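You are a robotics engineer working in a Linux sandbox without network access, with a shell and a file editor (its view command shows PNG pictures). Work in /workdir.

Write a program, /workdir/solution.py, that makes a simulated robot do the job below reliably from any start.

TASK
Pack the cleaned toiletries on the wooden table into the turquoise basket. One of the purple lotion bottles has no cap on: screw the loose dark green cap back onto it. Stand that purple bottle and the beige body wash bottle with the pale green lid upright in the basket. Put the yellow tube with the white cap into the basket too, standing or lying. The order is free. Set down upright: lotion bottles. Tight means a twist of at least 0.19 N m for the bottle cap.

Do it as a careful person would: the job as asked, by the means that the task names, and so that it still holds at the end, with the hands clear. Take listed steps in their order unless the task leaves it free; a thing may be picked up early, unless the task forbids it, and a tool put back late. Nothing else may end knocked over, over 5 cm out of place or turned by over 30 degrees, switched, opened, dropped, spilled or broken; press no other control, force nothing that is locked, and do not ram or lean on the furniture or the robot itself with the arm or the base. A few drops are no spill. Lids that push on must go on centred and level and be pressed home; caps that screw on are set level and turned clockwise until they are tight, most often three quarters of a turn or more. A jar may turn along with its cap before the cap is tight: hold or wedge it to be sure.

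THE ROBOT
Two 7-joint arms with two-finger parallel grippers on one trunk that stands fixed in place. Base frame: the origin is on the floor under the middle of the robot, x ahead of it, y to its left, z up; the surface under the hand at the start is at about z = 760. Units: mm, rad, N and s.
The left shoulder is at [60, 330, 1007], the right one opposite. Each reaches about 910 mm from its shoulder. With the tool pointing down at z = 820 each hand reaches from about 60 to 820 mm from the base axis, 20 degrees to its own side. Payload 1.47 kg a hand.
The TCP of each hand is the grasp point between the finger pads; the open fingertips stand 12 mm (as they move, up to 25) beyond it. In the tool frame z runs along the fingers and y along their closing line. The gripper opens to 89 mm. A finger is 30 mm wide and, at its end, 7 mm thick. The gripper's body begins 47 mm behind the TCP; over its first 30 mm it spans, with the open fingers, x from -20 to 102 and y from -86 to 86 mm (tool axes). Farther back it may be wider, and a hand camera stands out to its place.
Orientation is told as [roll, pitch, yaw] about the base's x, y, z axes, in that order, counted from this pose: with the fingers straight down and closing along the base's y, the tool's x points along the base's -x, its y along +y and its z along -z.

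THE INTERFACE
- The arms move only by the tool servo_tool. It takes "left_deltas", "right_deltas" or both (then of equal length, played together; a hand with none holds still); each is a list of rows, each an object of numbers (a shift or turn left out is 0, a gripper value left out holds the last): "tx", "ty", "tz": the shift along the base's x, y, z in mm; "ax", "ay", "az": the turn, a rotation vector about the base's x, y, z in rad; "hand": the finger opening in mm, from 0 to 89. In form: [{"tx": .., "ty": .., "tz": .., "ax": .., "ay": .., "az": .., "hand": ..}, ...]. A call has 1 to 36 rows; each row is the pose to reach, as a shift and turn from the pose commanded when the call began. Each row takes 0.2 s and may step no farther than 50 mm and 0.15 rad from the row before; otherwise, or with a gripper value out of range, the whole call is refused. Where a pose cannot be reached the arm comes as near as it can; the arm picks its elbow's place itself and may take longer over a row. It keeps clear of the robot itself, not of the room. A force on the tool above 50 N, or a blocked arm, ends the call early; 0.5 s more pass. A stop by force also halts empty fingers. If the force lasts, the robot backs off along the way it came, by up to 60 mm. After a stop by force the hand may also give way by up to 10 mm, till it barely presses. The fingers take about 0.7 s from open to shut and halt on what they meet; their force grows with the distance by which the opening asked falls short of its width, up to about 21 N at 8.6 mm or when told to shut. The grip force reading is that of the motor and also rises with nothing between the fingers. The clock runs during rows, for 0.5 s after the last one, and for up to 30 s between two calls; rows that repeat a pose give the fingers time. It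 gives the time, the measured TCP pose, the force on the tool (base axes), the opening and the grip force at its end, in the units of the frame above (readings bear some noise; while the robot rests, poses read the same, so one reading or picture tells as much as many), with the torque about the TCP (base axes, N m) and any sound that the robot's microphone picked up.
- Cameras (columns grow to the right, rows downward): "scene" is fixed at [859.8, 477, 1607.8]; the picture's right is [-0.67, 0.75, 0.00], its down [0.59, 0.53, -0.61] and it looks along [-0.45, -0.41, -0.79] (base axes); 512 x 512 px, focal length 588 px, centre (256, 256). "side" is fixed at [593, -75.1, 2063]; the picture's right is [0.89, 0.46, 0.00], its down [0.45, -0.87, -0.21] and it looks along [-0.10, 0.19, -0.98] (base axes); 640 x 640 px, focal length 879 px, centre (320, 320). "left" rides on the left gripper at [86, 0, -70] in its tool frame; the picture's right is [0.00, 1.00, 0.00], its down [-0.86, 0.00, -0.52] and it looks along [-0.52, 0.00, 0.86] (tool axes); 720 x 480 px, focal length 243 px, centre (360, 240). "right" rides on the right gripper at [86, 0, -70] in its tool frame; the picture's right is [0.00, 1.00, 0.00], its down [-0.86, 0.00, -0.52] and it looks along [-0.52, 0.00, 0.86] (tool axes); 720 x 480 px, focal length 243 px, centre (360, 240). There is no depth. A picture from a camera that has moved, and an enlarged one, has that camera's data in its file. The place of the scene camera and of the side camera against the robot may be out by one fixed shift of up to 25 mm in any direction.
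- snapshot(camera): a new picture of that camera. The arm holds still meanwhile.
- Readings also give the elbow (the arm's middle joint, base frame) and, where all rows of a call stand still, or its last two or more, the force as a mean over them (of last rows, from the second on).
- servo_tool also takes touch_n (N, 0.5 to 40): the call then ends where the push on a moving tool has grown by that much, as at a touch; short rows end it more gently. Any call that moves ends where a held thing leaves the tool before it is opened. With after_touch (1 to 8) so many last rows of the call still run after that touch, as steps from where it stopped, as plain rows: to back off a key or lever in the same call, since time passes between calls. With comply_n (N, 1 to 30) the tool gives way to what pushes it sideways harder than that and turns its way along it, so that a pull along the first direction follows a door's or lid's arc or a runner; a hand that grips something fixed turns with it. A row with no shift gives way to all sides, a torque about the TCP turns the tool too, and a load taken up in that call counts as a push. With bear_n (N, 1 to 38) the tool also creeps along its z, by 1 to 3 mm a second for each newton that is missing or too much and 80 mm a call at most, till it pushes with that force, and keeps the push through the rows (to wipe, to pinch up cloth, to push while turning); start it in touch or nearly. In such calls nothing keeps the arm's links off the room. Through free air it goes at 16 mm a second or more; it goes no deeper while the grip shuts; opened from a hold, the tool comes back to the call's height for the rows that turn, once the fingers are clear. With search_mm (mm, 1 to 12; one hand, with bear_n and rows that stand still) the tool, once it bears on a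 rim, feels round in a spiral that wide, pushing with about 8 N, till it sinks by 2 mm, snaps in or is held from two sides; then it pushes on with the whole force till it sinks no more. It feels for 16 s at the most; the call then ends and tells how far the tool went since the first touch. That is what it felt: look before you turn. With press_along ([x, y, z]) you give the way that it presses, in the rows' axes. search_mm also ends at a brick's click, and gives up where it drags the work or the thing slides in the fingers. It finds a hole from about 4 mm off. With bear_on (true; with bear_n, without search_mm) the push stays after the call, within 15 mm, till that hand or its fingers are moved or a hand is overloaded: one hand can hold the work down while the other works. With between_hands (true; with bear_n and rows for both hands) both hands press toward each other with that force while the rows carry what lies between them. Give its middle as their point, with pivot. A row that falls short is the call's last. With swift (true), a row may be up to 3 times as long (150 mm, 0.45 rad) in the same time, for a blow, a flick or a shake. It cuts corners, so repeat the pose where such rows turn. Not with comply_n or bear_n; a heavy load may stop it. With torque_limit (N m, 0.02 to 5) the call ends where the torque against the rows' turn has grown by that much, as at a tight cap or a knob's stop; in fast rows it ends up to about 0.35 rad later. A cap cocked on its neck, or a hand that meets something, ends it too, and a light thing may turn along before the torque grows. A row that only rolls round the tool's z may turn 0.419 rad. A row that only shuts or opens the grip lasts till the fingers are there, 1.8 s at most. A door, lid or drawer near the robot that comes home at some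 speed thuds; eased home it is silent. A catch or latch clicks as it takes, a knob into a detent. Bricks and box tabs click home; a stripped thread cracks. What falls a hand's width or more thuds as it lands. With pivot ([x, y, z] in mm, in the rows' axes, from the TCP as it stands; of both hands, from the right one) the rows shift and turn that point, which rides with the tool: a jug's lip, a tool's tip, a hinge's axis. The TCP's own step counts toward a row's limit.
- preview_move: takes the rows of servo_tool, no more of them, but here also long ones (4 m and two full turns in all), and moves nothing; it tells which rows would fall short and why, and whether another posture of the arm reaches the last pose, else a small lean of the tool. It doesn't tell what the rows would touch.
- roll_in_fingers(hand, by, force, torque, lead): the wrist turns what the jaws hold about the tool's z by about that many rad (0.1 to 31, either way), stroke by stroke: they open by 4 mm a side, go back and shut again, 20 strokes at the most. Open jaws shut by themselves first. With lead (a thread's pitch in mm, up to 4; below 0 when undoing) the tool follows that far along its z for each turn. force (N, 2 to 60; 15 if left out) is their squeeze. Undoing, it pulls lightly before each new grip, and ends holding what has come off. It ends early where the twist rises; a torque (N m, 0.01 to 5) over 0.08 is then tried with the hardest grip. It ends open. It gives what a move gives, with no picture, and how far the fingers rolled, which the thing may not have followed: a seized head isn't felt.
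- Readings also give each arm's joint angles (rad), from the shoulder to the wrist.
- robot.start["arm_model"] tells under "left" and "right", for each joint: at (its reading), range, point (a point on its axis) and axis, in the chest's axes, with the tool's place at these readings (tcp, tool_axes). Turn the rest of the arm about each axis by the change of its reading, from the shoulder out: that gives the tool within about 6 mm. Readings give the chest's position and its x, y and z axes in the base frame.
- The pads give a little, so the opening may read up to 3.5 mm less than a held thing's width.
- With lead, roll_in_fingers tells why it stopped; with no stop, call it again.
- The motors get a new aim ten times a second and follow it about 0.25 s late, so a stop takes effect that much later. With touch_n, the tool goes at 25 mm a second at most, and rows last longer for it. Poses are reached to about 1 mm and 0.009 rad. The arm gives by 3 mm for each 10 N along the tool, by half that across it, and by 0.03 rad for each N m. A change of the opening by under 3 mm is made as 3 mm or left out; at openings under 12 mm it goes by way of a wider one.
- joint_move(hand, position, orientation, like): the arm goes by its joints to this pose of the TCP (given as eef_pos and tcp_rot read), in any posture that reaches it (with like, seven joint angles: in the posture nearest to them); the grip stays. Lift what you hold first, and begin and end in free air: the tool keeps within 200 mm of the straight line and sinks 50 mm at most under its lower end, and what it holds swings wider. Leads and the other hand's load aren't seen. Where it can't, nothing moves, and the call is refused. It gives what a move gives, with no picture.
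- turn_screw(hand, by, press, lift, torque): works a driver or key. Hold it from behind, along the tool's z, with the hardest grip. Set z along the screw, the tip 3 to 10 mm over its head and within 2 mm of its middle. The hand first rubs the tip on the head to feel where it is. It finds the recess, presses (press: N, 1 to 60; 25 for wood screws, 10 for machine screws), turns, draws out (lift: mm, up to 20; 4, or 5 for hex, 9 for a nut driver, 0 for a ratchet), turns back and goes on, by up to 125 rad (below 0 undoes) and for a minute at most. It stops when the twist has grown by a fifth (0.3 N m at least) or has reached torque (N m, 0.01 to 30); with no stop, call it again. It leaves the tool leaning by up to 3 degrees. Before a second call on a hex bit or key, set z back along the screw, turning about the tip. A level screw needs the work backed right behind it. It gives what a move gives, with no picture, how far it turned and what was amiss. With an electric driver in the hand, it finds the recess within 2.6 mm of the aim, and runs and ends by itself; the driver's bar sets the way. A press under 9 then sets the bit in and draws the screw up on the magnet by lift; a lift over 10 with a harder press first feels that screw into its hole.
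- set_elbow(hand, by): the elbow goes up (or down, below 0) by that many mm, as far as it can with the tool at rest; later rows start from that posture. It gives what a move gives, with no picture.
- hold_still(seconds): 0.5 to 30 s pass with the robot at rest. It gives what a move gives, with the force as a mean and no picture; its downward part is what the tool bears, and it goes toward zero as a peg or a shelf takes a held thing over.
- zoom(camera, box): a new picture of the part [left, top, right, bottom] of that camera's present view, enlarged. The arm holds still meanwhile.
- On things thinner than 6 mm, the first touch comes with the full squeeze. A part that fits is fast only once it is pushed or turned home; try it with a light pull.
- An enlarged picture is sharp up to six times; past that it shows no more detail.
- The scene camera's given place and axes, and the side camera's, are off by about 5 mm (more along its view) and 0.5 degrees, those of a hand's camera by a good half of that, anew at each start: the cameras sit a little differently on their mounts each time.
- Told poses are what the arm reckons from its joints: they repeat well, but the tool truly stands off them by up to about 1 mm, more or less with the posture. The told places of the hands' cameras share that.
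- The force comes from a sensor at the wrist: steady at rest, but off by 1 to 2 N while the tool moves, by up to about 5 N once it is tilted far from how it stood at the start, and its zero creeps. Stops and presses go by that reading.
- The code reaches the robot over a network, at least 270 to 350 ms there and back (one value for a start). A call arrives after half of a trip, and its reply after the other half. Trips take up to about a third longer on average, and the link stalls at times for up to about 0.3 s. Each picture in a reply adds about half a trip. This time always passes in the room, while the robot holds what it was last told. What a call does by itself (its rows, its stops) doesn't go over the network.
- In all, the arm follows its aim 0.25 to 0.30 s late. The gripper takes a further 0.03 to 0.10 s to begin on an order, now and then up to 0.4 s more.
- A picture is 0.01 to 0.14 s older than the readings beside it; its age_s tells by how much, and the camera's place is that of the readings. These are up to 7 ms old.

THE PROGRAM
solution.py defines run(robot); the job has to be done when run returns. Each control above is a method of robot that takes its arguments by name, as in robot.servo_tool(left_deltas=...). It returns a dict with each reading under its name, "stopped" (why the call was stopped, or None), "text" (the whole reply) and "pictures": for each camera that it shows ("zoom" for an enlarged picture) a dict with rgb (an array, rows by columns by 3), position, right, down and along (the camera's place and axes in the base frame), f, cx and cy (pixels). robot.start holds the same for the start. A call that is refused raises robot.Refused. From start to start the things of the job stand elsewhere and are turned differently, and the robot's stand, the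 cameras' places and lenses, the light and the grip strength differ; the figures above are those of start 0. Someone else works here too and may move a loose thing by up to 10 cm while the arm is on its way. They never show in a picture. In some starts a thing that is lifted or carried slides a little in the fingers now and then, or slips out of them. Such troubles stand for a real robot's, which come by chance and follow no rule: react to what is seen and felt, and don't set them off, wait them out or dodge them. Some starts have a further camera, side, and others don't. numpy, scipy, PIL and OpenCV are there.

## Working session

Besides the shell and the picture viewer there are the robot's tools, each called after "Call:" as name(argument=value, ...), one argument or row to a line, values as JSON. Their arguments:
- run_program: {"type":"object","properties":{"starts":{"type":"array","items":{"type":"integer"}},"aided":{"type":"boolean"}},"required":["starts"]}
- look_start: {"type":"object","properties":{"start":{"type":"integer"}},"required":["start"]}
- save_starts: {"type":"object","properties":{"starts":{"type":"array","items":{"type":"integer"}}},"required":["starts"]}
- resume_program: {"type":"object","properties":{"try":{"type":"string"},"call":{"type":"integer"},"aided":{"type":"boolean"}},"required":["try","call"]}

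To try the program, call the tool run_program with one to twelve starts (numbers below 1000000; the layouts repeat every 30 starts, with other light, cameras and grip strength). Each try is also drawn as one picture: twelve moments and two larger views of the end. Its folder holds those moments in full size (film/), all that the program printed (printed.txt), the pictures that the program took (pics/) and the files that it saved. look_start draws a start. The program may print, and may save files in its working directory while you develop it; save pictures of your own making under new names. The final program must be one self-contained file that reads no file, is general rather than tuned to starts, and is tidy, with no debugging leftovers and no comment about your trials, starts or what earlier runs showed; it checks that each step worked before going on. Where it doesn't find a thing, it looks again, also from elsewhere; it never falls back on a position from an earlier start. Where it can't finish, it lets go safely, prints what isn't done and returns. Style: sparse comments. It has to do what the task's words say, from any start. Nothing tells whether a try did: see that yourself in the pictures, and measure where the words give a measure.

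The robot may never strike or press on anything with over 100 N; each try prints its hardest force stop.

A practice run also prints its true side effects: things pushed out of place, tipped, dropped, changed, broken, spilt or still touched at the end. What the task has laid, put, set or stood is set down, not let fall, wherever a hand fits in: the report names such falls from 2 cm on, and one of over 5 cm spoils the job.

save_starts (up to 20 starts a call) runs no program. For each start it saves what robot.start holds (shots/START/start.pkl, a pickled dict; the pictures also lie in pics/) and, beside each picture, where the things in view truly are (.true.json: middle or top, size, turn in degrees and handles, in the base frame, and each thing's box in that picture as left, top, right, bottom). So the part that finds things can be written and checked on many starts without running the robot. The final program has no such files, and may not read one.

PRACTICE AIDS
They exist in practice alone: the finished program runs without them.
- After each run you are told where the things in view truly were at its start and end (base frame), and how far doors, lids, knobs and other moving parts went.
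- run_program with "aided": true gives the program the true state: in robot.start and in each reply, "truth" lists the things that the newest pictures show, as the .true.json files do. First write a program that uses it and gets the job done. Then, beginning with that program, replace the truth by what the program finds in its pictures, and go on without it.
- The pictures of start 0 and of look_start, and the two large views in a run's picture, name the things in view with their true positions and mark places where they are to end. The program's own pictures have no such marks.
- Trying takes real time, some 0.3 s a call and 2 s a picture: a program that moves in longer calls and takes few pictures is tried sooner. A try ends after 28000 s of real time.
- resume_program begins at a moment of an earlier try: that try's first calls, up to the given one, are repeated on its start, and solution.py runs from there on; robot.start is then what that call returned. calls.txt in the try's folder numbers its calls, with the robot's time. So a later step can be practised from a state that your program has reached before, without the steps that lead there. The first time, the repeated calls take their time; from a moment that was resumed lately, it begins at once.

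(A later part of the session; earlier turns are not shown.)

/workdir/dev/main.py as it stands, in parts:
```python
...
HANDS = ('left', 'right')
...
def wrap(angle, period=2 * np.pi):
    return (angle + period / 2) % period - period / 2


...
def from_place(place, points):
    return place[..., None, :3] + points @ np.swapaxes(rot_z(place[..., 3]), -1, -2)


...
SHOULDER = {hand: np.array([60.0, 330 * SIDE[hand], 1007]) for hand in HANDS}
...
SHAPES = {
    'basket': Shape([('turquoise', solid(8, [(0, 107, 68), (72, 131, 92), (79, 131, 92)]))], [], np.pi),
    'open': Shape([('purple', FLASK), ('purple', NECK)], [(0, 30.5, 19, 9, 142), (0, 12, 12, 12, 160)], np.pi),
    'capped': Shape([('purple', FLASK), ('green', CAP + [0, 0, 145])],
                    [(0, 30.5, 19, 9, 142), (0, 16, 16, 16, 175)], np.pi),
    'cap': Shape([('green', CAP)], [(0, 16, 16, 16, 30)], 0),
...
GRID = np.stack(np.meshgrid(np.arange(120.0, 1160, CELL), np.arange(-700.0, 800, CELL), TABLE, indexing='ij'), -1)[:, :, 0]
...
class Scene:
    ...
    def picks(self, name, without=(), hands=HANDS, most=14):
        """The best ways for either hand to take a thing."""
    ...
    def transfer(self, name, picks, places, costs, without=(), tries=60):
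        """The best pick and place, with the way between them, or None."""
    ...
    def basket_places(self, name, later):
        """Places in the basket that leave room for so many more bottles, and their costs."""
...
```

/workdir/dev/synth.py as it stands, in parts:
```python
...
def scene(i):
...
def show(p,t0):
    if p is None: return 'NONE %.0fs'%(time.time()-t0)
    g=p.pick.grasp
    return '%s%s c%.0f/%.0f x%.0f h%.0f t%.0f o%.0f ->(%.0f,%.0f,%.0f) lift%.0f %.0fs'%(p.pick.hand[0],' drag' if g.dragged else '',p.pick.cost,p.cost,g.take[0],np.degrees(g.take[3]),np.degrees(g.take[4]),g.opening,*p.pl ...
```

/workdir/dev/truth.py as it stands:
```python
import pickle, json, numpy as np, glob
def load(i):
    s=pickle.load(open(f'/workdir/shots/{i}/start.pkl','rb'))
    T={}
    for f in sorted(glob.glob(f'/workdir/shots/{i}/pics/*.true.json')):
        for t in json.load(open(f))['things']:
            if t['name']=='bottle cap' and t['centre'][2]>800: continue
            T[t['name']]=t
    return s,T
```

```bash
cd /workdir && sed -n 1,420p src/p4_act.py
```

```text
# ---------------------------------------------------------------- moving

class Trouble(Exception):
    """A step did not work out; the job goes on from a fresh look."""


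class Arms:
    """The robot's controls in terms of tool poses."""

    def __init__(self, robot):
        self.robot, self.reading = robot, dict(robot.start)

    def call(self, control, **arguments):
        try:
            reply = getattr(self.robot, control)(**arguments)
        except self.robot.Refused as refusal:
            raise Trouble(f'{control} was refused: {refusal}') from None
        self.reading.update(reply)
        return reply

    def axes(self, hand):
        return Rotation.from_euler('xyz', self.reading[hand + '_tcp_rot']).as_matrix() * [-1, 1, -1]

    def pose(self, hand):
        _, closing, along = self.axes(hand).T
        heading = np.arctan2(closing[0], -closing[1])
        tilt = np.arctan2(along[0] * np.cos(heading) + along[1] * np.sin(heading), -along[2])
        return np.r_[self.reading[hand + '_eef_pos'], heading, tilt]

    def opening(self, hand):
        return self.reading[hand + '_opening']

    def balls(self, hand):
        return np.r_[arm_balls(hand, self.reading[hand + '_joint angles']),
                     np.column_stack(hand_at(self.pose(hand), self.opening(hand)))]

    def rows(self, hand, way):
        shifts = way[:, :3] - self.reading[hand + '_eef_pos']
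        turns = Rotation.from_matrix(tool_axes(way) @ self.axes(hand).T).as_rotvec()
        return {hand + '_deltas': [dict(zip(('tx', 'ty', 'tz', 'ax', 'ay', 'az'), map(float, row)))
                                   for row in np.c_[shifts, turns]]}

    def paced(self, hand, way, stride):
        way = np.vstack([self.pose(hand), way])
        way[:, 3] = np.unwrap(way[:, 3])
        steps = np.diff(way, axis=0)
        sizes = np.maximum(np.linalg.norm(steps[:, :3], axis=1) / stride, np.hypot(*steps[:, 3:].T) / 0.1)
        marks = np.r_[0, np.cumsum(sizes + 1e-6)]
        times = np.linspace(0, marks[-1], int(marks[-1]) + 2)[1:]
        return np.stack([np.interp(times, marks, column) for column in way.T], -1)

    def follow(self, hand, way, stride=22.0, **options):
        """Moves along these poses; tells why it stopped early, if it did."""
        way = self.paced(hand, way, stride)
        for first in range(0, len(way), 28):
            stopped = self.call('servo_tool', **self.rows(hand, way[first:first + 28]), **options)['stopped']
            if stopped:
                return stopped
        return None

    def go(self, hand, way, stride=22.0, **options):
        stopped = self.follow(hand, way, stride, **options)
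        if stopped or np.linalg.norm((self.pose(hand) - np.atleast_2d(way)[-1])[:3]) > 8:
            raise Trouble(f'the {hand} hand did not get there: {stopped or "out of reach"}')

    def grip(self, hand, opening):
        if abs(self.opening(hand) - opening) > 2:
            self.call('servo_tool', **{hand + '_deltas': [{'hand': float(opening)}] * 2})
        return self.opening(hand)

    def travel(self, hand, pose):
        """Goes from free air to free air by the joints."""
        here = self.pose(hand)
        if np.linalg.norm((here - pose)[:3]) < 40 and abs(wrap(here - pose)[3:]).max() < 0.3:
            return self.go(hand, pose)
        joints = easy_posture(hand, pose)
        orientation = Rotation.from_matrix(tool_axes(pose) * [-1, 1, -1]).as_euler('xyz')
        arguments = dict(hand=hand, position=pose[:3].tolist(), orientation=orientation.tolist(),
                         like=None if joints is None else joints.tolist())
        try:
            self.call('joint_move', **arguments)
        except Trouble:
            if pose is REST[hand]:
                raise
            self.travel(hand, REST[hand])
            self.call('joint_move', **arguments)
        if np.linalg.norm((self.pose(hand) - pose)[:3]) > 8:
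            raise Trouble(f'the {hand} hand did not get there')

    def rest(self, hand):
        if np.linalg.norm((self.pose(hand) - REST[hand])[:3]) > 10:
            self.travel(hand, REST[hand])


def mirrored(hand, x, y, z, heading, tilt):
    return np.array([x, y * SIDE[hand], z, rad(heading) * SIDE[hand], rad(tilt)])


REST = {hand: mirrored(hand, 330, 400, 1130, -35, 55) for hand in HANDS}
LOOKOUTS = [[(720, 170, 1075, -12, 38), (480, 130, 1080, 80, 0)],
            [(640, 380, 1090, -50, 30), (360, 160, 1110, -10, 25)],
            [(660, 20, 1070, 30, 12), (330, 330, 1090, 40, 10)]]


# ---------------------------------------------------------------- the job

SURE = 0.33
TWIST = 0.28
CAP_ABOVE, CAP_SEATED = 172.0, 147.5


class Job:
    def __init__(self, robot):
        self.arms, self.scene = Arms(robot), Scene()
        tables = colour_tables()
        self.eyes = {hand: Eye(tables) for hand in HANDS}
        self.kinds = {'basket': 'basket', 'bottle': 'open', 'wash': 'wash', 'tube': 'tube', 'cap': 'cap'}
        self.strange = None
        self.held = {}
        self.tight = False

    # ------------------------------------------------------------ looking

    def look(self, hand):
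        arms = self.arms
        view = View(arms.call('snapshot', camera=hand)['pictures'][hand], self.eyes[hand], arms.pose(hand))
        view.hide_fingers(arms.opening(hand))
        for ball in arms.balls(other(hand)):
            view.paint(view.usable, swollen(ball[None, :3], 0.9 * ball[3] + 1), 0)
        for holder, (name, grasp) in self.held.items():
            load = load_points(self.kinds[name], grasp)
            view.paint(view.usable, from_tool(arms.pose(holder), swollen(load, 4)), 0)
        return view

    def settled(self, name, views, kind, place):
        """The thing at this place, standing on the table or on the basket's floor, fitted to the views."""
        inside = name != 'basket' and self.scene.over_basket(place)
        place = np.r_[place[:2], TABLE + BASKET_FLOOR * inside, place[3]]
        return Thing(kind, refine(views, SHAPES[kind], place, 4))

    def find(self, name, views, region, sure=SURE):
        """The thing, standing or lying, in this region; what else stood on the table at first is not taken for it."""
        kind = self.kinds[name]
        strange = np.zeros_like(region) if self.strange is None else self.strange
        found = [(score, stance, place) for stance in (kind, kind + ' lying') if stance in SHAPES
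                 for score, place in search(views, SHAPES[stance], region & ~strange)
                 if score > sure and not strange[Scene.cells(place)] and not (stance == 'open' and has_cap(views, place))]
        return self.settled(name, views, *max(found, key=lambda item: item[0])[1:]) if found else None

    def survey(self):
        """Finds every thing afresh, from more places as long as one is missing."""
        scene, views = self.scene, []
        for hand in HANDS:
            self.arms.rest(hand)
            self.arms.grip(hand, 89)
        for lookouts in LOOKOUTS:
            for hand in HANDS:
                for pose in [mirrored(hand, *lookout) for lookout in lookouts] + [REST[hand]]:
                    self.arms.travel(hand, pose)
                    views.append(self.look(hand))
                self.eyes[hand].calibrate([view for view in views if view.eye is self.eyes[hand]], self.arms.opening(hand))
            table, missing = table_top(views), []
            for name in self.kinds:
                old = scene.things.get(name)
                new = old and self.find(name, views, table & around(old.place, 170)) or self.find(name, views, table)
                if new:
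                    scene.update(name, new)
                elif name not in scene.contents():
                    missing.append(name)
            if not missing:
                break
        scene.things = {name: thing for name, thing in scene.things.items() if name not in missing}
        known = [from_place(thing.place, points_of(thing.kind)) for thing in scene.things.values()]
        scene.set_room(table, clutter_heights(views, table, known))
        if self.strange is None and not missing:
            self.strange = ((scene.heights > 0) | ndimage.maximum_filter(scene.heights > 100, 13)
                            | ~ndimage.binary_erosion(table, iterations=3))

    def observe(self, hand, *watched):
        """Takes a picture and brings the things in it up to date; tells whether any has moved."""
        view, scene, moved = self.look(hand), self.scene, False
        for name in [name for name in self.kinds if name in scene.things and name not in dict(self.held.values())]:
            old = scene.things[name]
            shape = SHAPES[old.kind]
            seen, bare = exposure(view, shape, old.place)
            if seen < 0.4 or (name not in watched and bare < 0.25):
                continue
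            new = self.settled(name, [view], *old)
            if likeness([view], shape, new.place)[0] < SURE or exposure(view, shape, new.place)[1] > 0.2:
                if bare < 0.25:
                    continue
                new = self.find(name, [view], scene.table & around(old.place, 170))
                if not new:
                    raise Trouble(f'the {name} is not where it was')
            distance = np.linalg.norm(view.told - old.place[:3])
            changed = new.kind != old.kind or shift_between(old, new) > max(9 if name == 'basket' else 6, distance / 55)
            if changed or (distance < 450 and name != 'basket'):
                scene.update(name, new)
            moved |= changed
        return moved

    def inspect(self):
        """Looks into the basket from above to see that all stands there as it should."""
        scene, views = self.scene, []
        basket = scene.things['basket'].place
        hand = min(HANDS, key=lambda hand: np.linalg.norm(basket[:3] - SHOULDER[hand]))
        self.arms.rest(other(hand))
        outward = azimuth(hand, basket)
        for aside in (-70, 70):
            pose = np.r_[basket[:3] + rot_z(outward) @ [-110, aside, 300], outward, rad(25)]
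            self.arms.travel(hand, way_up(hand, pose, 89)[-1])
            self.arms.grip(hand, 89)
            views.append(self.look(hand))
        for name in self.kinds:
            thing = self.find(name, views, around(basket, 120), 0.75 * SURE)
            if not thing:
                del scene.things[name]
                raise Trouble(f'the {name} was not seen where it belongs')
            scene.things[name] = thing
        self.arms.rest(hand)

    # ------------------------------------------------------------ taking and putting

    def rise(self, hand):
        pose, opening = self.arms.pose(hand), self.arms.opening(hand)
        if height_needed(pose, opening) > 20:
            self.arms.follow(hand, way_up(hand, pose, opening))

    def approach(self, name, pick, watcher=None):
        """Brings the open hand round the thing, looking on the way; False if something has moved meanwhile."""
        arms, (hand, grasp, _, column, _) = self.arms, pick
        arms.grip(hand, grasp.opening)
        arms.travel(hand, column[-1])
        if self.observe(watcher or hand, name):
            return False
        top = points_of(self.scene.things[name].kind)[:, 2].max() + self.scene.things[name].place[2]
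        hover = min(np.searchsorted(column[:, 2], top + 50), len(column) - 1)
        for way, options in ((column[hover:], {}), (column[:hover + 1], {'touch_n': 4})):
            target = pose_at(self.scene.things[name].place, grasp.take)
            change = np.r_[(target - pick.pose)[:3], wrap(target[3] - pick.pose[3]), 0]
            stopped = arms.follow(hand, way[::-1] + change, **options)
            if self.observe(watcher or hand, name):
                self.rise(hand)
                return False
            if stopped or np.linalg.norm((arms.pose(hand) - way[0] - change)[:3]) > 7:
                raise Trouble(f'the {hand} hand did not get round the {name}')
        return True

    def shut_on(self, name, hand, grasp):
        width = self.arms.grip(hand, 0)
        if abs(width - grasp.width) > 8:
            self.arms.grip(hand, grasp.opening)
            raise Trouble(f'the fingers did not shut on the {name} as they should')
        return grasp._replace(width=width)

    def take(self, name, planner, plan):
        """Grips the thing; gives the plan that holds by then, or None if none is left."""
        for _ in range(4):
            if not len(self.scene.busy_arm):
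                self.arms.rest(other(plan.pick.hand))
            if self.approach(name, plan.pick):
                self.held[plan.pick.hand] = name, self.shut_on(name, *plan.pick[:2])
                return plan
            plan = planner()
            if not plan:
                return None
        raise Trouble(f'the {name} keeps moving')

    def carry(self, hand, way, stride=18.0, **options):
        """Moves with the load; tells whether the move was stopped."""
        stopped = self.arms.follow(hand, way, stride, **options)
        name, grasp = self.held[hand]
        if self.arms.opening(hand) < 12 or 'leave' in (stopped or '') or 'left the' in (stopped or ''):
            del self.held[hand]
            raise Trouble(f'the {name} slipped out of the fingers')
        return stopped

    def carry_along(self, hand, path):
        """Carries the load in short legs, as long as the opening shows that it sits in the fingers as it did."""
        name, grasp = self.held[hand]
        start = self.arms.pose(hand)
        lift = np.linspace(start, np.r_[start[:2], path[0, 2], start[3:]], 2)[1:]
        for leg, stride in [(lift, 10)] + [(path[first:first + 8], 18) for first in range(1, len(path), 8)]:
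            if self.carry(hand, leg, stride):
                raise Trouble(f'the {name} met something on the way')
            self.look(hand)
            if self.arms.opening(hand) < grasp.width - 3 and not grasp.dragged:
                self.held[hand] = name, grasp._replace(width=self.arms.opening(hand), hold=raised(grasp.hold, SAG[self.kinds[name]] / 2))
                raise Trouble(f'the {name} slid in the fingers')

    def holding(self, hand):
        return Pick(hand, self.held[hand][1], self.arms.pose(hand), None, 0.0)

    def set_down(self, hand, place):
        """Lowers the load until it stands, and lets go."""
        name, grasp = self.held[hand]
        end, sag = pose_at(place, grasp.hold), SAG[self.kinds[name]]
        if not self.carry(hand, raised(end, min(sag, self.arms.pose(hand)[2] - end[2])), 5, touch_n=4):
            self.carry(hand, raised(end, -sag), 2, touch_n=2.5)
        if self.arms.pose(hand)[2] > end[2] + sag + 8:
            self.carry(hand, raised(self.arms.pose(hand), 25))
            raise Trouble(f'something is in the way under the {name}')
        self.arms.grip(hand, min(self.arms.opening(hand) + RELEASE + 1, 89))
        del self.held[hand]
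        self.scene.things[name] = Thing(self.kinds[name], place)

    def deliver(self, name, plan, places):
        hand = plan.pick.hand
        for _ in range(3):
            self.carry_along(hand, plan.path)
            if not self.observe(hand, 'basket'):
                break
            plan = self.scene.transfer(name, [self.holding(hand)], *places())
            if not plan:
                raise Trouble(f'no place is left for the {name}')
        else:
            raise Trouble('things keep moving')
        self.set_down(hand, plan.place)
        self.arms.follow(hand, plan.retreat[plan.retreat[:, 2] > self.arms.pose(hand)[2] + 3], 12)
        self.observe(hand, name)

    def move(self, name, places, firm=False):
        """Takes a thing to the best of the places that places() gives; False if there is no way."""
        def planner():
            picks = [pick for pick in self.scene.picks(name) if not (firm and pick.grasp.dragged)]
            return self.scene.transfer(name, picks, *places()) if picks else None

        plan = planner()
        if not plan:
            return False
        plan = self.take(name, planner, plan)
        if plan:
            self.deliver(name, plan, places)
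        return True

    def put_away(self, hand):
        (name, grasp), scene = self.held[hand], self.scene
        scene.things[name] = Thing(self.kinds[name], place_under(self.arms.pose(hand), grasp.hold))
        for scene.least in (6.0, 2.5):
            plan = scene.transfer(name, [self.holding(hand)], *scene.table_places(name))
            if plan:
                return self.deliver(name, plan, lambda: scene.table_places(name))
        self.carry(hand, raised(self.arms.pose(hand), -300), 5, touch_n=3)
        del self.held[hand]

    def let_go(self):
        """Sets down what is still held and takes the hands up."""
        for hand in (CAPPER, HOLDER):
            if hand in self.held:
                self.put_away(hand)
            if self.arms.reading[hand + '_grasp_force'] > 5:
                self.arms.grip(hand, min(self.arms.opening(hand) + 24, 89))
            self.rise(hand)
            if len(self.scene.busy_arm):
                self.arms.rest(hand)
        self.scene.busy_arm = ()

    # ------------------------------------------------------------ packing

    def packed(self, name):
        thing = self.scene.things.get(name)
        return bool(thing) and thing.kind == self.kinds[name] and self.scene.over_basket(thing.place)

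    def clear_way(self, name, planner):
        """Moves aside a thing of the job that blocks what planner(without) would do."""
        scene = self.scene
        loose = [n for n in scene.things if n not in (name, 'basket') and not self.packed(n)]
        for without in [(n,) for n in loose] + [tuple(loose)] * (len(loose) > 1):
            plan = planner(without)
            if not plan:
                continue
            centres, radii = swept(plan, self.kinds[name])
            for blocker in without:
                kind, place = scene.things[blocker]

                def aside():
                    places, costs = scene.table_places(blocker)
                    gaps = (thing_gap(upright(kind), places, centres) - radii).min(-1)
                    return places, costs + penalty(gaps, 20, 50) + np.minimum(self.onward_cost(blocker, places), 30) / 2

                if (thing_gap(kind, place, centres) - radii).min() < 20 and self.move(blocker, aside):
                    return True
        return False

    def still_to_pack(self, name):
        return sum(n != name and not self.packed(n) for n in ('wash', 'bottle'))

    def onward_cost(self, name, places, without=()):
        """How hard the thing's next step would be from these places."""
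        if name == 'cap':
            above = pose_at(places, np.array([0, 0, 250, 0, 0]))
            return penalty(reach_left(CAPPER, above), 20, 90) + penalty(-places[:, 1], 30, 200)
        if name == 'bottle' and not self.tight:
            return self.scene.capping_cost(places, without)
        return self.scene.packing_cost(name, places, self.still_to_pack(name), without)

    def staging(self, name, without=()):
        places, costs = self.scene.table_places(name, without)
        here = self.scene.things[name]
        same = (np.hypot(*(places - here.place)[:, :2].T) < 35) & (abs(wrap(places[:, 3] - here.place[3])) < 0.3)
        return places, costs + self.onward_cost(name, places, without) + np.where(same & (here.kind == self.kinds[name]), np.inf, 0)

    def restage(self, name):
        """Moves the thing to where its next step is easier, or moves aside what keeps it from that."""
        def unblocked(without):
            picks = self.scene.picks(name, without)
            return picks and self.scene.transfer(name, picks, *self.staging(name, without), without)

        return self.move(name, lambda: self.staging(name)) or self.clear_way(name, unblocked)

    def pack(self, name):
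        """One step toward having the thing in the basket: straight in, or by way of the table."""
        scene = self.scene
        for scene.least in (6.0, 2.5):
            if self.move(name, lambda: scene.basket_places(name, self.still_to_pack(name)), firm=True) or self.restage(name):
                return
        raise Trouble(f'found no way to pack the {name}')

    # ------------------------------------------------------------ capping
```

```bash
cd /workdir && sed -n 421,900p src/p4_act.py; cat dev/hook.py; cat dev/sh.sh dev/sum.sh
```

```text
    def cap(self):
        """One step toward a tight cap: making room for both hands, or screwing it on."""
        scene = self.scene
        bottle = scene.things['bottle']
        for scene.least in (6.0, 2.5):
            if not scene.picks('cap', hands=[CAPPER]):
                if self.restage('cap'):
                    return
                continue
            here = scene.capping_cost(bottle.place[None])[0] if bottle.kind == 'open' and scene.hold(bottle.place) else np.inf
            best = scene.stations()[1].min(initial=np.inf) / 2
            if here > best + 3 and self.move('bottle', scene.stations):
                return
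            if np.isfinite(here):
                return self.screw()
            if self.restage('bottle' if np.isfinite(best) else 'cap'):
                return
        raise Trouble('found no way to cap the bottle')

    def steady_bottle(self):
        """Takes hold of the bottle from the side; False if something has moved meanwhile."""
        arms, scene = self.arms, self.scene
        pick = scene.hold(scene.things['bottle'].place)
        arms.rest(CAPPER)
        if not self.approach('bottle', pick, watcher=CAPPER):
            return False
        self.shut_on('bottle', HOLDER, pick.grasp)
        scene.busy_arm = arms.balls(HOLDER)
        pose, place = arms.pose(HOLDER), scene.things['bottle'].place
        across = tool_axes(pose)[:, 1]
        scene.things['bottle'] = Thing('open', place + np.r_[across * ((pose[:3] - place[:3]) @ across), 0])
        return True

    def screw(self):
        arms, scene = self.arms, self.scene
        if not self.steady_bottle():
            return
        neck = scene.things['bottle'].place

        def planner():
            places = spread(neck[0], neck[1], rad(np.arange(0, 360, 30)), TABLE + CAP_ABOVE)
            return scene.transfer('cap', scene.picks('cap', hands=[CAPPER]), places, np.zeros(len(places)))

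        plan = planner()
        plan = plan and self.take('cap', planner, plan)
        if not plan:
            raise Trouble('the cap cannot be taken while the bottle is held')
        seat = np.r_[neck[:2], arms.pose(CAPPER)[2] + CAP_SEATED, plan.path[-1, 3:]]
        self.carry_along(CAPPER, plan.path)
        self.seat_cap(seat)
        if arms.pose(CAPPER)[2] > seat[2] + 3:
            arms.grip(CAPPER, 46)
            arms.follow(CAPPER, np.r_[arms.pose(CAPPER)[:2], seat[2:]], 3, touch_n=4)
        self.tighten()
        self.kinds['bottle'], self.tight = 'capped', True
        del self.kinds['cap'], scene.things['cap']
        scene.things['bottle'] = Thing('capped', np.r_[arms.pose(CAPPER)[:2], neck[2:]])
        self.let_go()

    def seat_cap(self, seat):
        """Lowers the cap onto the neck, feeling round if it lands on the rim."""
        arms = self.arms
        along = np.r_[rot_z(arms.pose(HOLDER)[3])[:, 0], 0, 0]
        for aside in (0, 5, -5):
            self.carry(CAPPER, raised(seat + aside * along, 36), 10, touch_n=4)
            self.carry(CAPPER, raised(seat + aside * along, -5), 1.5, touch_n=2.5)
            touched = arms.pose(CAPPER)[2]
            if touched < seat[2] + 9:
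                return
            arms.call('servo_tool', **{CAPPER + '_deltas': [{}] * 5}, bear_n=8, search_mm=5)
            if arms.pose(CAPPER)[2] < touched - 7:
                return
            self.carry(CAPPER, np.r_[arms.pose(CAPPER)[:2], seat[2] + 36, seat[3:]], 10)
        raise Trouble('the cap did not go onto the neck')

    def roll(self, by):
        """Turns the cap; gives how far the fingers rolled, and whether the twist asked for was reached."""
        reply = self.arms.call('roll_in_fingers', hand=CAPPER, by=by, force=20, torque=TWIST, lead=3 * np.sign(by))
        rolled = re.search(r'rolled: *-?([\d.]+)', reply['text'])
        return float(rolled.group(1)) if rolled else 0.0, 'torque' in (reply['stopped'] or '')

    def tighten(self):
        """Screws the cap tight; one that jams early or never grips is taken off again."""
        rolled, firm = self.roll(14.0)
        if firm and rolled > 3.5:
            del self.held[CAPPER]
            return
        self.roll(-rolled - 4)
        self.arms.grip(CAPPER, 0)
        self.carry(CAPPER, raised(self.arms.pose(CAPPER), 30), 5, touch_n=8)
        raise Trouble('the cap did not screw on')

    # ------------------------------------------------------------ the whole

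    def left_to_do(self):
        done = {'tube': self.packed('tube'), 'wash': self.packed('wash'), 'cap': self.tight, 'bottle': self.packed('bottle')}
        return [step for step in done if not done[step]]

    def next_step(self, tries):
        needs = {'cap': {'cap', 'bottle'}}
        steps = [step for step in self.left_to_do() if tries[step] < 9 and (step != 'bottle' or self.tight)
                 and needs.get(step, {step, 'basket'}) <= set(self.scene.things)]
        return min(steps, key=lambda step: tries[step] // 3, default=None)

    def work(self):
        tries, lost = Counter(), True
        for _ in range(45):
            try:
                fresh = lost
                if lost:
                    self.let_go()
                    self.survey()
                    lost = False
                step = self.next_step(tries)
                if step:
                    tries[step] += 1
                    self.cap() if step == 'cap' else self.pack(step)
                elif fresh:
                    return
                elif self.left_to_do():
                    lost = True
                else:
                    self.inspect()
                    if not self.left_to_do():
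                        return
            except Trouble as trouble:
                print('Looking again:', trouble)
                lost = True
        with suppress(Trouble):
            self.let_go()


def run(robot):
    job = Job(robot)
    job.work()
    left = job.left_to_do()
    print('Not done: ' + ', '.join(left) if left else 'All is packed, and the cap is tight.')
# ---- development hook
import pickle as _pk, time as _tm, traceback as _tb
_run = run
def run(robot):
    log = open('log.txt', 'w'); shots = []; T = {}; inhand = {}; st = dict(t=0, n=0)
    SHORT = {'slim lotion bottle': 'bottle', 'body wash bottle': 'wash', 'sun lotion tube': 'tube', 'plastic basket': 'basket', 'bottle cap': 'cap'}
    def say(*a): print(*a, file=log, flush=True)
    def note(r):
        for t in r.get('truth', []):
            n = SHORT.get(t['name'])
            if not n or 'centre' not in t: continue
            if n == 'cap' and t['centre'][2] > 880 and t['centre'][0] > T.get('farx', 9e9) - 30 : continue
            v = (*t['centre'], t['yaw'], t['tilt'])
            if n == 'cap' and 'cap' not in T and t['centre'][2] > 800: continue
            if n == 'cap' and 'cap' not in T: T['farx'] = t['centre'][0] + 440
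            if n not in T or max(abs(a - b) for a, b in zip(v, T[n])) > 1.5: say('      T', n, *('%.0f' % x for x in v))
            T[n] = v
    note(robot.start)
    _call = Arms.call
    def call(self, control, **a):
        try: r = _call(self, control, **a)
        except Trouble as e: say('REFUSED', control, e); raise
        st['n'] += 1; st['t'] = r.get('time_s', st['t'])
        h = a.get('hand') or a.get('camera') or ('left' if 'left_deltas' in a else 'right')
        if control == 'snapshot':
            p = dict(r['pictures'][h]); p['rgb'] = cv2.imencode('.png', p['rgb'])[1]
            shots.append((st['n'], h, p, {k: v for k, v in self.reading.items() if k not in ('pictures', 'truth', 'arm_model', 'left', 'right', 'scene', 'side')}, dict(T), dict(job.scene.things), dict(job.held), {k: e.offset for k, e in job.eyes.items()}))
        elif control == 'preview_move': say(st['n'], 'preview', r['text'][:200])
        else:
            p = self.pose(h); extra = [l for l in r['text'].split('\n') if not l.startswith(('left_', 'right_', 'chest', 'time_s', 'stopped')) and 'joints allow' not in l]
            say(st['n'], '%.0fs' % st['t'], control[:5], h[0], {k: v for k, v in a.items() if k in ('touch_n', 'bear_n', 'by')} or '', '(%.1f %.1f %.1f %.0f %.0f)' % (*p[:3], *np.degrees(p[3:])), 'o%.1f' % self.opening(h), 'F', r[h + '_ft_force'], 'M', r[h + '_wrist_torque'], ('TOUCH' if 'changed by as much' in (r['stopped'] or '') else (r['stopped'] or '')[:200]), extra or '')
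        before = dict(T); note(r)
        held = dict(job.held) if job else {}
        for n in T:
            if n != 'farx' and n in before and n not in [x[0] for x in held.values()] and not (n == 'cap' and job.tight) and np.hypot(T[n][0] - before[n][0], T[n][1] - before[n][1]) > 12: say('   EVENT', n, 'moved by %.0f %.0f' % (T[n][0] - before[n][0], T[n][1] - before[n][1]))
        seen = {SHORT.get(t['name']) for t in r.get('truth', [])}
        for hh, (n, g) in held.items():
            if n not in T or n not in seen: continue
            loc = np.r_[(np.array(T[n][:3]) - self.pose(hh)[:3]) @ tool_axes(self.pose(hh)), T[n][4]]
            ref = inhand.setdefault((hh, n, id(g.take)), [loc, loc])
            if abs(loc - ref[1])[:3].max() > 2.5 or abs(loc - ref[1])[3] > 3: say('   SLIDE', n, np.round(loc - ref[0], 1)); ref[1] = loc
        if not held: inhand.clear()
        if control == 'snapshot': shots[-1][4].update(T)
        return r
    Arms.call = call
    def wrap_(cls, name, show):
        f = getattr(cls, name)
        def g(self, *a, **k):
            t = _tm.process_time(); r = f(self, *a, **k); s = show(self, a, r)
            if s: say('  >', name, s, '[%.1fs]' % (_tm.process_time() - t))
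            return r
        setattr(cls, name, g)
    def th(n, t):
        e = ''
        if n in T: e = ' e(%.1f %.1f %.0f)' % (t.place[0] - T[n][0], t.place[1] - T[n][1], np.degrees(wrap(t.place[3] - rad(T[n][3] - 90 * (n == 'tube')), np.pi)) * (n != 'cap'))
        return '%s(%.0f %.0f %.0f)%s' % (t.kind, *t.place[:2], np.degrees(wrap(t.place[3])), e)
    def pl(s, a, p):
        if p is None: return a[0] + ' none (%d picks %d places)' % (len(a[1]), len(a[2]))
        g = p.pick.grasp
        return '%s %s%s c%.0f/%.0f x%.0f z%.0f h%.0f t%.0f o%.0f ->(%.0f,%.0f,%.0f) lift%.0f' % (a[0], p.pick.hand[0], ' drag' if g.dragged else '', p.pick.cost, p.cost, g.take[0], g.take[2], np.degrees(g.take[3]), np.degrees(g.take[4]), g.opening, *p.place[:2], np.degrees(wrap(p.place[3])), p.path[:, 2].max() - p.pick.pose[2])
    wrap_(Job, 'survey', lambda s, a, r: ' '.join(th(n, t) for n, t in s.scene.things.items()) + ' off %s' % [np.round(e.offset, 1).tolist() for e in s.eyes.values()])
    wrap_(Job, 'observe', lambda s, a, r: '#%d %s ' % (st['n'], 'MOVED' if r else '') + ' '.join(th(n, t) for n, t in s.scene.things.items() if n in a or r))
    wrap_(Job, 'inspect', lambda s, a, r: ' '.join(th(n, t) for n, t in s.scene.things.items()))
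    wrap_(Scene, 'transfer', pl)
    _init = Job.__init__
    def init(self, r):
        nonlocal job; job = self; _init(self, r)
    job = None; Job.__init__ = init
    _ti = Trouble.__init__
    Trouble.__init__ = lambda s, m: (say('!!! TROUBLE', m), _ti(s, m))[1]
    try: _run(robot)
    except Exception:
        say(_tb.format_exc()); print('CRASH', _tb.format_exc()[-400:])
    say('END', st, 'cpu %.0f' % _tm.process_time())
    _pk.dump([(s[:5], {n: tuple(t) for n, t in s[5].items()}, {h: (n, tuple(g)) for h, (n, g) in s[6].items()}, s[7]) for s in shots], open('shots.pkl', 'wb'))
    if job and job.scene.heights is not None: np.savez_compressed('room.npz', heights=job.scene.heights, table=job.scene.table)
#!/bin/sh
# compact view of a log
sed -e 's/ *\["\(left\|right\) joints allow[^]]*\]"\]//' -e 's/stopped in row [0-9]* (\(left\|right\) hand): the force on the tool changed by.*/TOUCH/' -e 's/ M \[[^]]*\]//' -e 's/ off \[\[.*//' runs/$1/log.txt | cut -c1-${2:-190}
#!/bin/sh
for d in runs/$1_start*; do echo "== $d $(grep END $d/log.txt) $(grep -o 'rolled: [0-9.]*' $d/log.txt | tr '\n' ' ')"; grep "EVENT\|SLIDE\|TROUBLE\|REFUSED\|heard\|Traceback" $d/log.txt | sed 's/.*\(heard.*\)/\1/' | cut -c1-110 | head -${2:-14} | tr -s ' ' | tr '\n' ';'; echo; done
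```

```bash
cd /workdir && cat dev/shots.py dev/synth.py; ls runs | tail -20; dev/sh.sh 012_start13 170 | tail -n +12 | head -70
```

```text
import sys,pickle; sys.path.insert(0,'/workdir/dev')
from main import *
import main
TB=colour_tables()
class FakeArms(Arms):
    def __init__(s,reading,pic,h): s.reading,s.pic,s.h=reading,pic,h
    def call(s,control,**a): return {'pictures':{s.h:s.pic}}
def load(run):
    """n -> (job, hand, view, truth, rgb)"""
    out={}; eyes={h:Eye(TB) for h in HANDS}; r=np.load('/workdir/runs/%s/room.npz'%run); sc0=Scene(); sc0.set_room(r['table'],r['heights'])
    S=pickle.load(open('/workdir/runs/%s/shots.pkl'%run,'rb'))
    for (n,h,p,reading,T),things,held,off in S:
        p=dict(p); p['rgb']=cv2.imdecode(p['rgb'],1)
        for k in eyes: eyes[k].offset=S[min(7,len(S)-1)][3][k] if not off[k].any() else off[k]
        j=Job.__new__(Job); j.arms=FakeArms(reading,p,h); j.eyes=eyes; import copy; j.scene=copy.copy(sc0)
        j.scene.things={k:Thing(*t) for k,t in things.items()}; j.held={k:(nm,Grasp(*g)) for k,(nm,g) in held.items()}
        j.kinds={k:upright(t.kind) for k,t in j.scene.things.items()}; j.kinds.setdefault('tube','tube'); j.strange=None; j.tight=j.kinds.get('bottle')=='capped'
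        out[n]=(j,h,j.look(h),T,p['rgb'])
    return out
def tplace(T,name,inside=None):
    x,y,z,yaw,tilt=T[name]; base={'bottle':840,'wash':821,'tube':774,'basket':800,'cap':775}[name]
    return np.array([x,y,760+z-base,rad(yaw-90*(name=='tube'))])
def draw(v,rgb,things=(),mask=True):
    im=rgb.copy()
    if mask: im[v.usable==0]=im[v.usable==0]//2+np.array([60,0,0],np.uint8)
    for t in things:
        for _,pts in SHAPES[t.kind].parts:
            o=v.outline(from_place(t.place,pts))
            if o is not None: cv2.polylines(im,[o],True,(255,255,0),1,shift=4)
    return im
def save(ims,cols=2,scale=1):
    import os
    ims=[cv2.resize(i,None,fx=scale,fy=scale,interpolation=cv2.INTER_AREA) for i in ims]
    while len(ims)%cols: ims.append(ims[0]*0)
    if os.path.exists('/workdir/view/a.png'): os.remove('/workdir/view/a.png')
    cv2.imwrite('/workdir/view/a.png',np.vstack([np.hstack(ims[i:i+cols]) for i in range(0,len(ims),cols)])[...,::-1])
import sys,time; sys.path.insert(0,'/workdir/dev')
from main import *
import truth, data, lab
def scene(i):
    s,T=truth.load(i)
    if i in data.SURVEYS: T={**T,**data.survey(i)[1]}
    cap={9:(590,-150),21:(540,-100)}.get(i) or T['bottle cap']['centre'][:2]
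    T['bottle cap']=dict(centre=[*cap,775],yaw=0); ox,oy=round(cap[0]-540,-1),round(cap[1]+100,-1)
    if i==14: ox,oy=-50,-50
    P=lab.places(T); sc=Scene()
    for n,k in(('basket','basket'),('bottle','open'),('wash','wash'),('tube','tube'),('cap','cap')): sc.things[n]=Thing(k,P[k])
    x,y=GRID[...,0]-ox,GRID[...,1]-oy; H=np.zeros(x.shape)
    for cx,cy,a,b,yaw,top in((990,-247,21,34,0,195),(1004,-66,21,37,0,195),(1001,38,21,36,0,195),(995,118,20,20,0,195 if i!=11 else 0),(577,-353,138,66,10,85),(700,570,50,40,0,50),(800,740,50,50,0,195),(1010,650,50,50,0,195)):
        l=(np.stack([x-cx,y-cy,x*0],-1))@rot_z(rad(yaw)); H[(abs(l[...,0])<a)&(abs(l[...,1])<b)]=top
    sc.set_room((x>360)&(x<1110)&(y>-560)&(y<800),H); return sc
def show(p,t0):
    if p is None: return 'NONE %.0fs'%(time.time()-t0)
    g=p.pick.grasp
    return '%s%s c%.0f/%.0f x%.0f h%.0f t%.0f o%.0f ->(%.0f,%.0f,%.0f) lift%.0f %.0fs'%(p.pick.hand[0],' drag' if g.dragged else '',p.pick.cost,p.cost,g.take[0],np.degrees(g.take[3]),np.degrees(g.take[4]),g.opening,*p.place[:2],np.degrees(p.place[3]),p.path[:,2].max()-p.pick.pose[2],time.time()-t0)
009_start8
010_start11
010_start13
010_start14
010_start15
010_start16
010_start18
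010_start20
010_start8
011_start8
012_start11
012_start13
012_start14
012_start15
012_start16
012_start18
012_start20
012_start21
012_start22
012_start23
11 27s joint r  (479.0 -131.0 1080.4 -80 -0) o88.9 F [0.5, 0.3, 0.1]  
13 33s joint r  (329.7 -400.1 1130.5 35 55) o88.9 F [0.2, -0.2, 0.2]  
  > survey basket(746 186 27) e(-0.2 -0.3 -1) open(859 -169 63) e(2.2 -0.5 -2) wash(503 -108 69) e(1.2 -0.9 3) tube(807 -157 56) e(0.5 -0.7 -0) cap(590 -151 0) e(-0.4 -0.
  > transfer tube r drag c11/19 x-47 z31 h0 t24 o58 ->(660,-60,-34) lift5 [0.2s]
15 43s servo r  (329.6 -400.0 1130.5 35 55) o58.1 F [0.6, -0.3, 0.4]  
16 46s joint r  (766.1 -197.5 1049.4 56 24) o58.1 F [0.9, 0.2, -0.2]  
  > observe #17  tube(808 -155 56) e(1.5 1.3 0) [0.1s]
18 50s servo r  (782.2 -194.7 850.7 56 24) o58.1 F [0.4, -0.1, 0.7]  
  > observe #19  tube(808 -157 57) e(1.0 -0.7 1) [0.1s]
20 54s servo r {'touch_n': 4} (781.8 -196.6 791.1 57 24) o58.1 F [0.6, -0.3, 0.3]  
  > observe #21  tube(807 -158 56) e(-0.0 -1.7 0) [0.1s]
22 56s servo r  (783.7 -197.2 798.0 56 24) o0.0 F [-0.3, -0.7, 7.6]  
      T tube 812 -152 776 148 79
23 58s servo r  (783.5 -197.3 797.9 56 24) o58.1 F [0.3, -0.2, 0.2]  
      T tube 811 -149 774 148 85
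!!! TROUBLE the fingers did not shut on the tube as they should
24 61s servo r  (763.7 -199.4 1042.3 57 24) o58.1 F [0.3, 0.1, 0.4]  
25 64s joint r  (329.5 -399.9 1129.5 35 55) o58.1 F [0.2, -0.4, 0.5]  
26 66s servo r  (329.8 -399.7 1129.5 35 55) o88.9 F [0.2, -0.2, 0.6]  
27 69s joint l  (720.9 169.2 1074.0 -12 38) o88.9 F [-0.2, -0.2, -0.1]  
29 72s joint l  (479.6 130.1 1080.4 80 0) o88.9 F [0.1, 0.1, 0.1]  
31 78s joint l  (330.3 400.2 1129.8 -35 55) o88.9 F [0.1, 0.0, -0.2]  
33 82s joint r  (719.6 -170.8 1075.8 12 38) o88.9 F [0.1, 0.1, -0.1]  
35 86s joint r  (480.5 -130.4 1079.5 -80 -0) o88.9 F [0.1, 0.1, 0.1]  
37 91s joint r  (329.9 -399.5 1129.6 35 55) o88.9 F [0.3, -0.2, 0.3]  
  > survey basket(746 185 28) e(-0.2 -0.6 -0) open(859 -168 67) e(1.8 -0.5 2) wash(503 -107 68) e(1.2 -0.3 2) tube(810 -150 58) e(-1.0 -1.0 0) cap(591 -150 0) e(0.8 0.1 -
  > transfer tube r drag c13/21 x-47 z31 h0 t24 o58 ->(660,-60,-32) lift5 [0.1s]
39 102s servo r  (330.0 -399.6 1129.6 35 55) o58.1 F [0.2, -0.2, 0.3]  
40 105s joint r  (761.8 -193.9 1049.7 58 24) o58.1 F [0.4, 0.2, 0.5]  
  > observe #41  tube(810 -150 59) e(-1.0 -1.0 1) [0.1s]
42 108s servo r  (785.6 -191.6 850.1 59 24) o58.1 F [0.6, -0.6, 0.2]  
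  > observe #43  tube(810 -150 59) e(-0.5 -1.0 1) [0.1s]
44 112s servo r {'touch_n': 4} (786.3 -190.4 791.1 59 24) o58.1 F [0.5, -0.1, 0.4]  
  > observe #45  tube(810 -150 59) e(-0.5 -1.5 1) [0.1s]
46 115s servo r  (788.7 -192.2 797.4 59 24) o0.0 F [0.1, -1.6, 7.2]  
      T tube 813 -143 776 152 79
47 117s servo r  (788.4 -192.3 797.4 59 24) o58.1 F [0.3, -0.3, 0.3]  
      T tube 813 -142 774 153 85
!!! TROUBLE the fingers did not shut on the tube as they should
48 120s servo r  (759.4 -195.7 1043.9 59 24) o58.1 F [0.1, 0.1, 0.6]  
49 124s joint r  (330.0 -399.9 1129.8 35 55) o58.1 F [0.1, -0.5, 0.9]  
50 125s servo r  (329.9 -399.7 1129.9 35 55) o88.9 F [0.1, -0.3, 0.7]  
51 129s joint l  (719.7 170.4 1074.4 -12 38) o88.9 F [-0.2, 0.1, 0.2]  
53 133s joint l  (480.2 129.5 1080.0 80 0) o88.9 F [-0.1, 0.1, 0.3]  
55 138s joint l  (329.5 400.3 1130.1 -35 55) o88.9 F [-0.3, 0.0, -0.2]  
57 142s joint r  (720.2 -169.4 1074.3 12 38) o88.9 F [0.3, -0.2, 0.6]  
59 145s joint r  (480.0 -130.2 1079.9 -80 -0) o88.9 F [0.5, -0.2, 0.4]  
61 150s joint r  (329.8 -399.7 1129.6 35 55) o88.9 F [0.4, -0.3, 0.6]  
  > survey basket(746 186 27) e(-0.2 -0.1 -1) open(859 -168 65) e(1.8 -0.3 -0) wash(503 -107 68) e(1.2 0.0 2) tube(813 -142 63) e(0.4 0.0 -0) cap(591 -150 0) e(0.5 -0.2 -
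  > transfer tube r drag c22/33 x-49 z30 h-24 t48 o77 ->(660,-60,108) lift5 [0.0s]
63 162s servo r  (330.0 -399.6 1129.5 35 55) o76.6 F [0.3, -0.3, 0.8]  
64 165s joint r  (789.3 -183.5 1046.1 39 48) o76.6 F [0.5, 0.0, 0.4]  
  > observe #65  tube(814 -140 64) e(1.4 2.0 1) [0.1s]
66 168s servo r  (789.9 -185.1 849.3 40 48) o76.6 F [0.2, -0.2, 0.4]  
  > observe #67  tube(814 -142 63) e(0.9 0.0 0) [0.1s]
68 172s servo r {'touch_n': 4} (789.6 -184.6 789.9 39 48) o76.6 F [0.0, -0.3, 0.7]  
  > observe #69  tube(814 -142 63) e(0.9 0.0 0) [0.1s]
70 174s servo r  (791.0 -184.0 803.3 39 49) o14.0 F [-4.0, -1.7, 15.7]  
      T tube 828 -134 782 127 83
   EVENT tube moved by 15 8
71 177s servo r  (792.1 -184.1 803.2 39 49) o76.3 F [0.3, -0.5, 0.5]  
      T bottle 862 -172 840 56 0
      T tube 846 -129 774 125 85
   EVENT tube moved by 18 5
!!! TROUBLE the fingers did not shut on the tube as they should
72 180s servo r  (789.4 -184.6 1033.3 39 48) o76.3 F [0.2, -0.5, 0.4]  
73 183s joint r  (330.0 -400.1 1129.5 35 55) o76.3 F [0.4, -0.1, 0.6]  
74 184s servo r  (330.3 -400.1 1129.6 35 55) o88.5 F [0.4, -0.1, 0.7]  
75 187s joint l  (720.8 169.8 1074.6 -12 38) o88.9 F [-0.2, 0.1, 0.0]  
77 191s joint l  (480.0 129.7 1080.4 80 0) o88.9 F [0.3, -0.1, 0.1]  
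```

```bash
cd /workdir && cat dev/room.py | head -40; cat > dev/all.py <<'E'
from synth import *
for i in range(30):
    sc=scene(i); t=sc.things['tube'].place; out=[]
    for h in HANDS:
        d=t[:2]-SHOULDER[h][:2]; out.append('%s d%.0f rel%.0f'%(h[0],np.hypot(*d),np.degrees(wrap(t[3]-np.arctan2(d[1],d[0])))))
    P=sc.picks('tube'); firm=[p for p in P if not p.grasp.dragged]
    t0=time.time(); pl=sc.transfer('tube',firm,*sc.basket_places('tube',2))
    print(i,'tube(%.0f %.0f %.0f)'%(*t[:2],np.degrees(t[3])),*out,'firm',len(firm),'drag',len(P)-len(firm),show(pl,t0),flush=True)
E
cd dev && python all.py
```

```text
import sys,numpy as np,cv2
ims=[]
for r in sys.argv[1:]:
    d=np.load('/workdir/runs/%s/room.npz'%r); im=np.zeros(d['table'].shape+(3,),np.uint8); im[d['table']]=(60,90,130)
    h=d['heights']; im[h>0]=cv2.applyColorMap((h*1.3).astype(np.uint8),cv2.COLORMAP_JET)[h>0]; ims.append(im[::-1,::-1])
while len(ims)%3: ims.append(ims[0]*0)
cv2.imwrite('/workdir/view/a.png',np.vstack([np.hstack(ims[i:i+3]) for i in range(0,len(ims),3)]))
0 tube(652 154 64) l d618 rel81 r d765 rel25 firm 18 drag 10 l c2/10 x-4 h0 t12 o66 ->(608,355,77) lift113 1s
1 tube(815 -231 -61) l d941 rel-24 r d761 rel-68 firm 7 drag 7 NONE 1s
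2 tube(750 -287 -112) l d926 rel-70 r d691 rel-116 firm 7 drag 7 NONE 0s
3 tube(757 -51 -97) l d794 rel-68 r d751 rel-119 firm 14 drag 0 NONE 1s
4 tube(697 -154 -39) l d800 rel-2 r d661 rel-54 firm 17 drag 11 l c7/14 x11 h0 t24 o66 ->(805,229,328) lift210 0s
5 tube(795 -216 53) l d916 rel90 r d744 rel44 firm 14 drag 0 r c1/14 x11 h0 t24 o66 ->(632,208,65) lift128 1s
6 tube(893 -184 19) l d979 rel51 r d846 rel9 firm 1 drag 13 NONE 0s
7 tube(746 -189 -82) l d860 rel-45 r d700 rel-94 firm 14 drag 14 NONE 0s
8 tube(633 95 74) l d619 rel96 r d713 rel37 firm 28 drag 0 l c2/7 x-2 h180 t0 o66 ->(733,362,151) lift196 1s
9 tube(914 -165 54) l d987 rel84 r d870 rel43 firm 0 drag 2 NONE 1s
10 tube(789 62 -200) l d777 rel-180 r d828 rel132 firm 23 drag 5 l c1/7 x1 h180 t24 o66 ->(691,318,193) lift128 1s
11 tube(967 151 8) l d924 rel19 r d1027 rel-20 firm 0 drag 2 NONE 1s
12 tube(873 -136 9) l d937 rel39 r d836 rel-4 firm 0 drag 6 NONE 1s
13 tube(807 -156 56) l d891 rel89 r d767 rel43 firm 0 drag 14 NONE 0s
14 tube(569 -158 -172) l d705 rel-128 r d537 rel169 firm 0 drag 14 NONE 1s
15 tube(749 -67 -269) l d795 rel121 r d737 rel70 firm 14 drag 14 NONE 1s
16 tube(904 -249 20) l d1024 rel54 r d848 rel15 firm 7 drag 7 NONE 0s
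17 tube(910 18 56) l d905 rel76 r d918 rel34 firm 0 drag 0 NONE 1s
18 tube(659 -215 -138) l d810 rel-96 r d610 rel-149 firm 14 drag 0 NONE 0s
19 tube(915 114 -47) l d882 rel-33 r d963 rel-74 firm 0 drag 0 NONE 1s
20 tube(796 -33 -148) l d821 rel-122 r d794 rel-170 firm 5 drag 23 r c3/15 x1 h180 t24 o66 ->(678,162,238) lift127 1s
21 tube(706 105 -108) l d684 rel-89 r d779 rel-142 firm 28 drag 0 l c1/6 x12 h0 t12 o66 ->(621,376,350) lift128 1s
22 tube(751 -97 -182) l d812 rel-150 r d729 rel159 firm 3 drag 12 NONE 1s
23 tube(819 -61 -127) l d854 rel-100 r d805 rel-147 firm 14 drag 0 NONE 1s
24 tube(760 -67 -93) l d805 rel-63 r d748 rel-114 firm 14 drag 14 NONE 1s
25 tube(672 -178 -219) l d795 rel-179 r d631 rel127 firm 27 drag 1 l c3/9 x1 h180 t24 o66 ->(639,255,151) lift128 1s
26 tube(741 103 -71) l d718 rel-53 r d807 rel-103 firm 14 drag 9 l c4/11 x11 h0 t24 o54 ->(483,132,-54) lift128 1s
27 tube(884 -20 44) l d895 rel67 r d880 rel23 firm 1 drag 13 NONE 1s
28 tube(671 -160 -173) l d783 rel-134 r d634 rel171 firm 28 drag 0 l c3/13 x3 h180 t36 o66 ->(777,187,219) lift196 1s
29 tube(913 -146 -38) l d977 rel-9 r d873 rel-50 firm 0 drag 1 NONE 1s
```

```bash
cd /workdir && cat > dev/top.py <<'E'
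from synth import *
def top(sc,extra=(),label=''):
    S=0.8; im=np.zeros((int(620*S),int(1000*S),3),np.uint8)
    def px(p): return np.rint(np.c_[(500-p[:,1])*S,(1080-p[:,0])*S]).astype(np.int32)
    H=sc.heights
    for i,j in np.argwhere(sc.table): cv2.circle(im,tuple(px(GRID[i,j][None])[0]),3,(40,60,90) if H[i,j]==0 else (120,120,120),-1)
    C=dict(basket=(200,200,0),bottle=(200,0,160),wash=(150,200,220),tube=(0,220,255),cap=(0,160,0))
    for n,t in sc.things.items():
        for k,(c,p) in enumerate(SHAPES[t.kind].parts):
            cv2.polylines(im,[cv2.convexHull(px(from_place(t.place,p)))],True,C[n] if c!='white' else (255,255,255),2)
    for h in HANDS: cv2.circle(im,tuple(px(SHOULDER[h][None])[0]),int(880*S),(0,0,200),1)
    for p in extra:
        for q in px(p): cv2.circle(im,tuple(q),1,(255,100,100),-1)
    cv2.putText(im,label,(10,30),0,1,(255,255,255),2)
    return im
if __name__=='__main__':
    ims=[top(scene(int(i)),label=i) for i in sys.argv[1:]]
    while len(ims)%2: ims.append(ims[0]*0)
    cv2.imwrite('/workdir/view/a.png',np.vstack([np.hstack(ims[i:i+2]) for i in range(0,len(ims),2)]))
E
cd dev && python top.py 9 11 12 17 19 29
```

```text
(no output)
```

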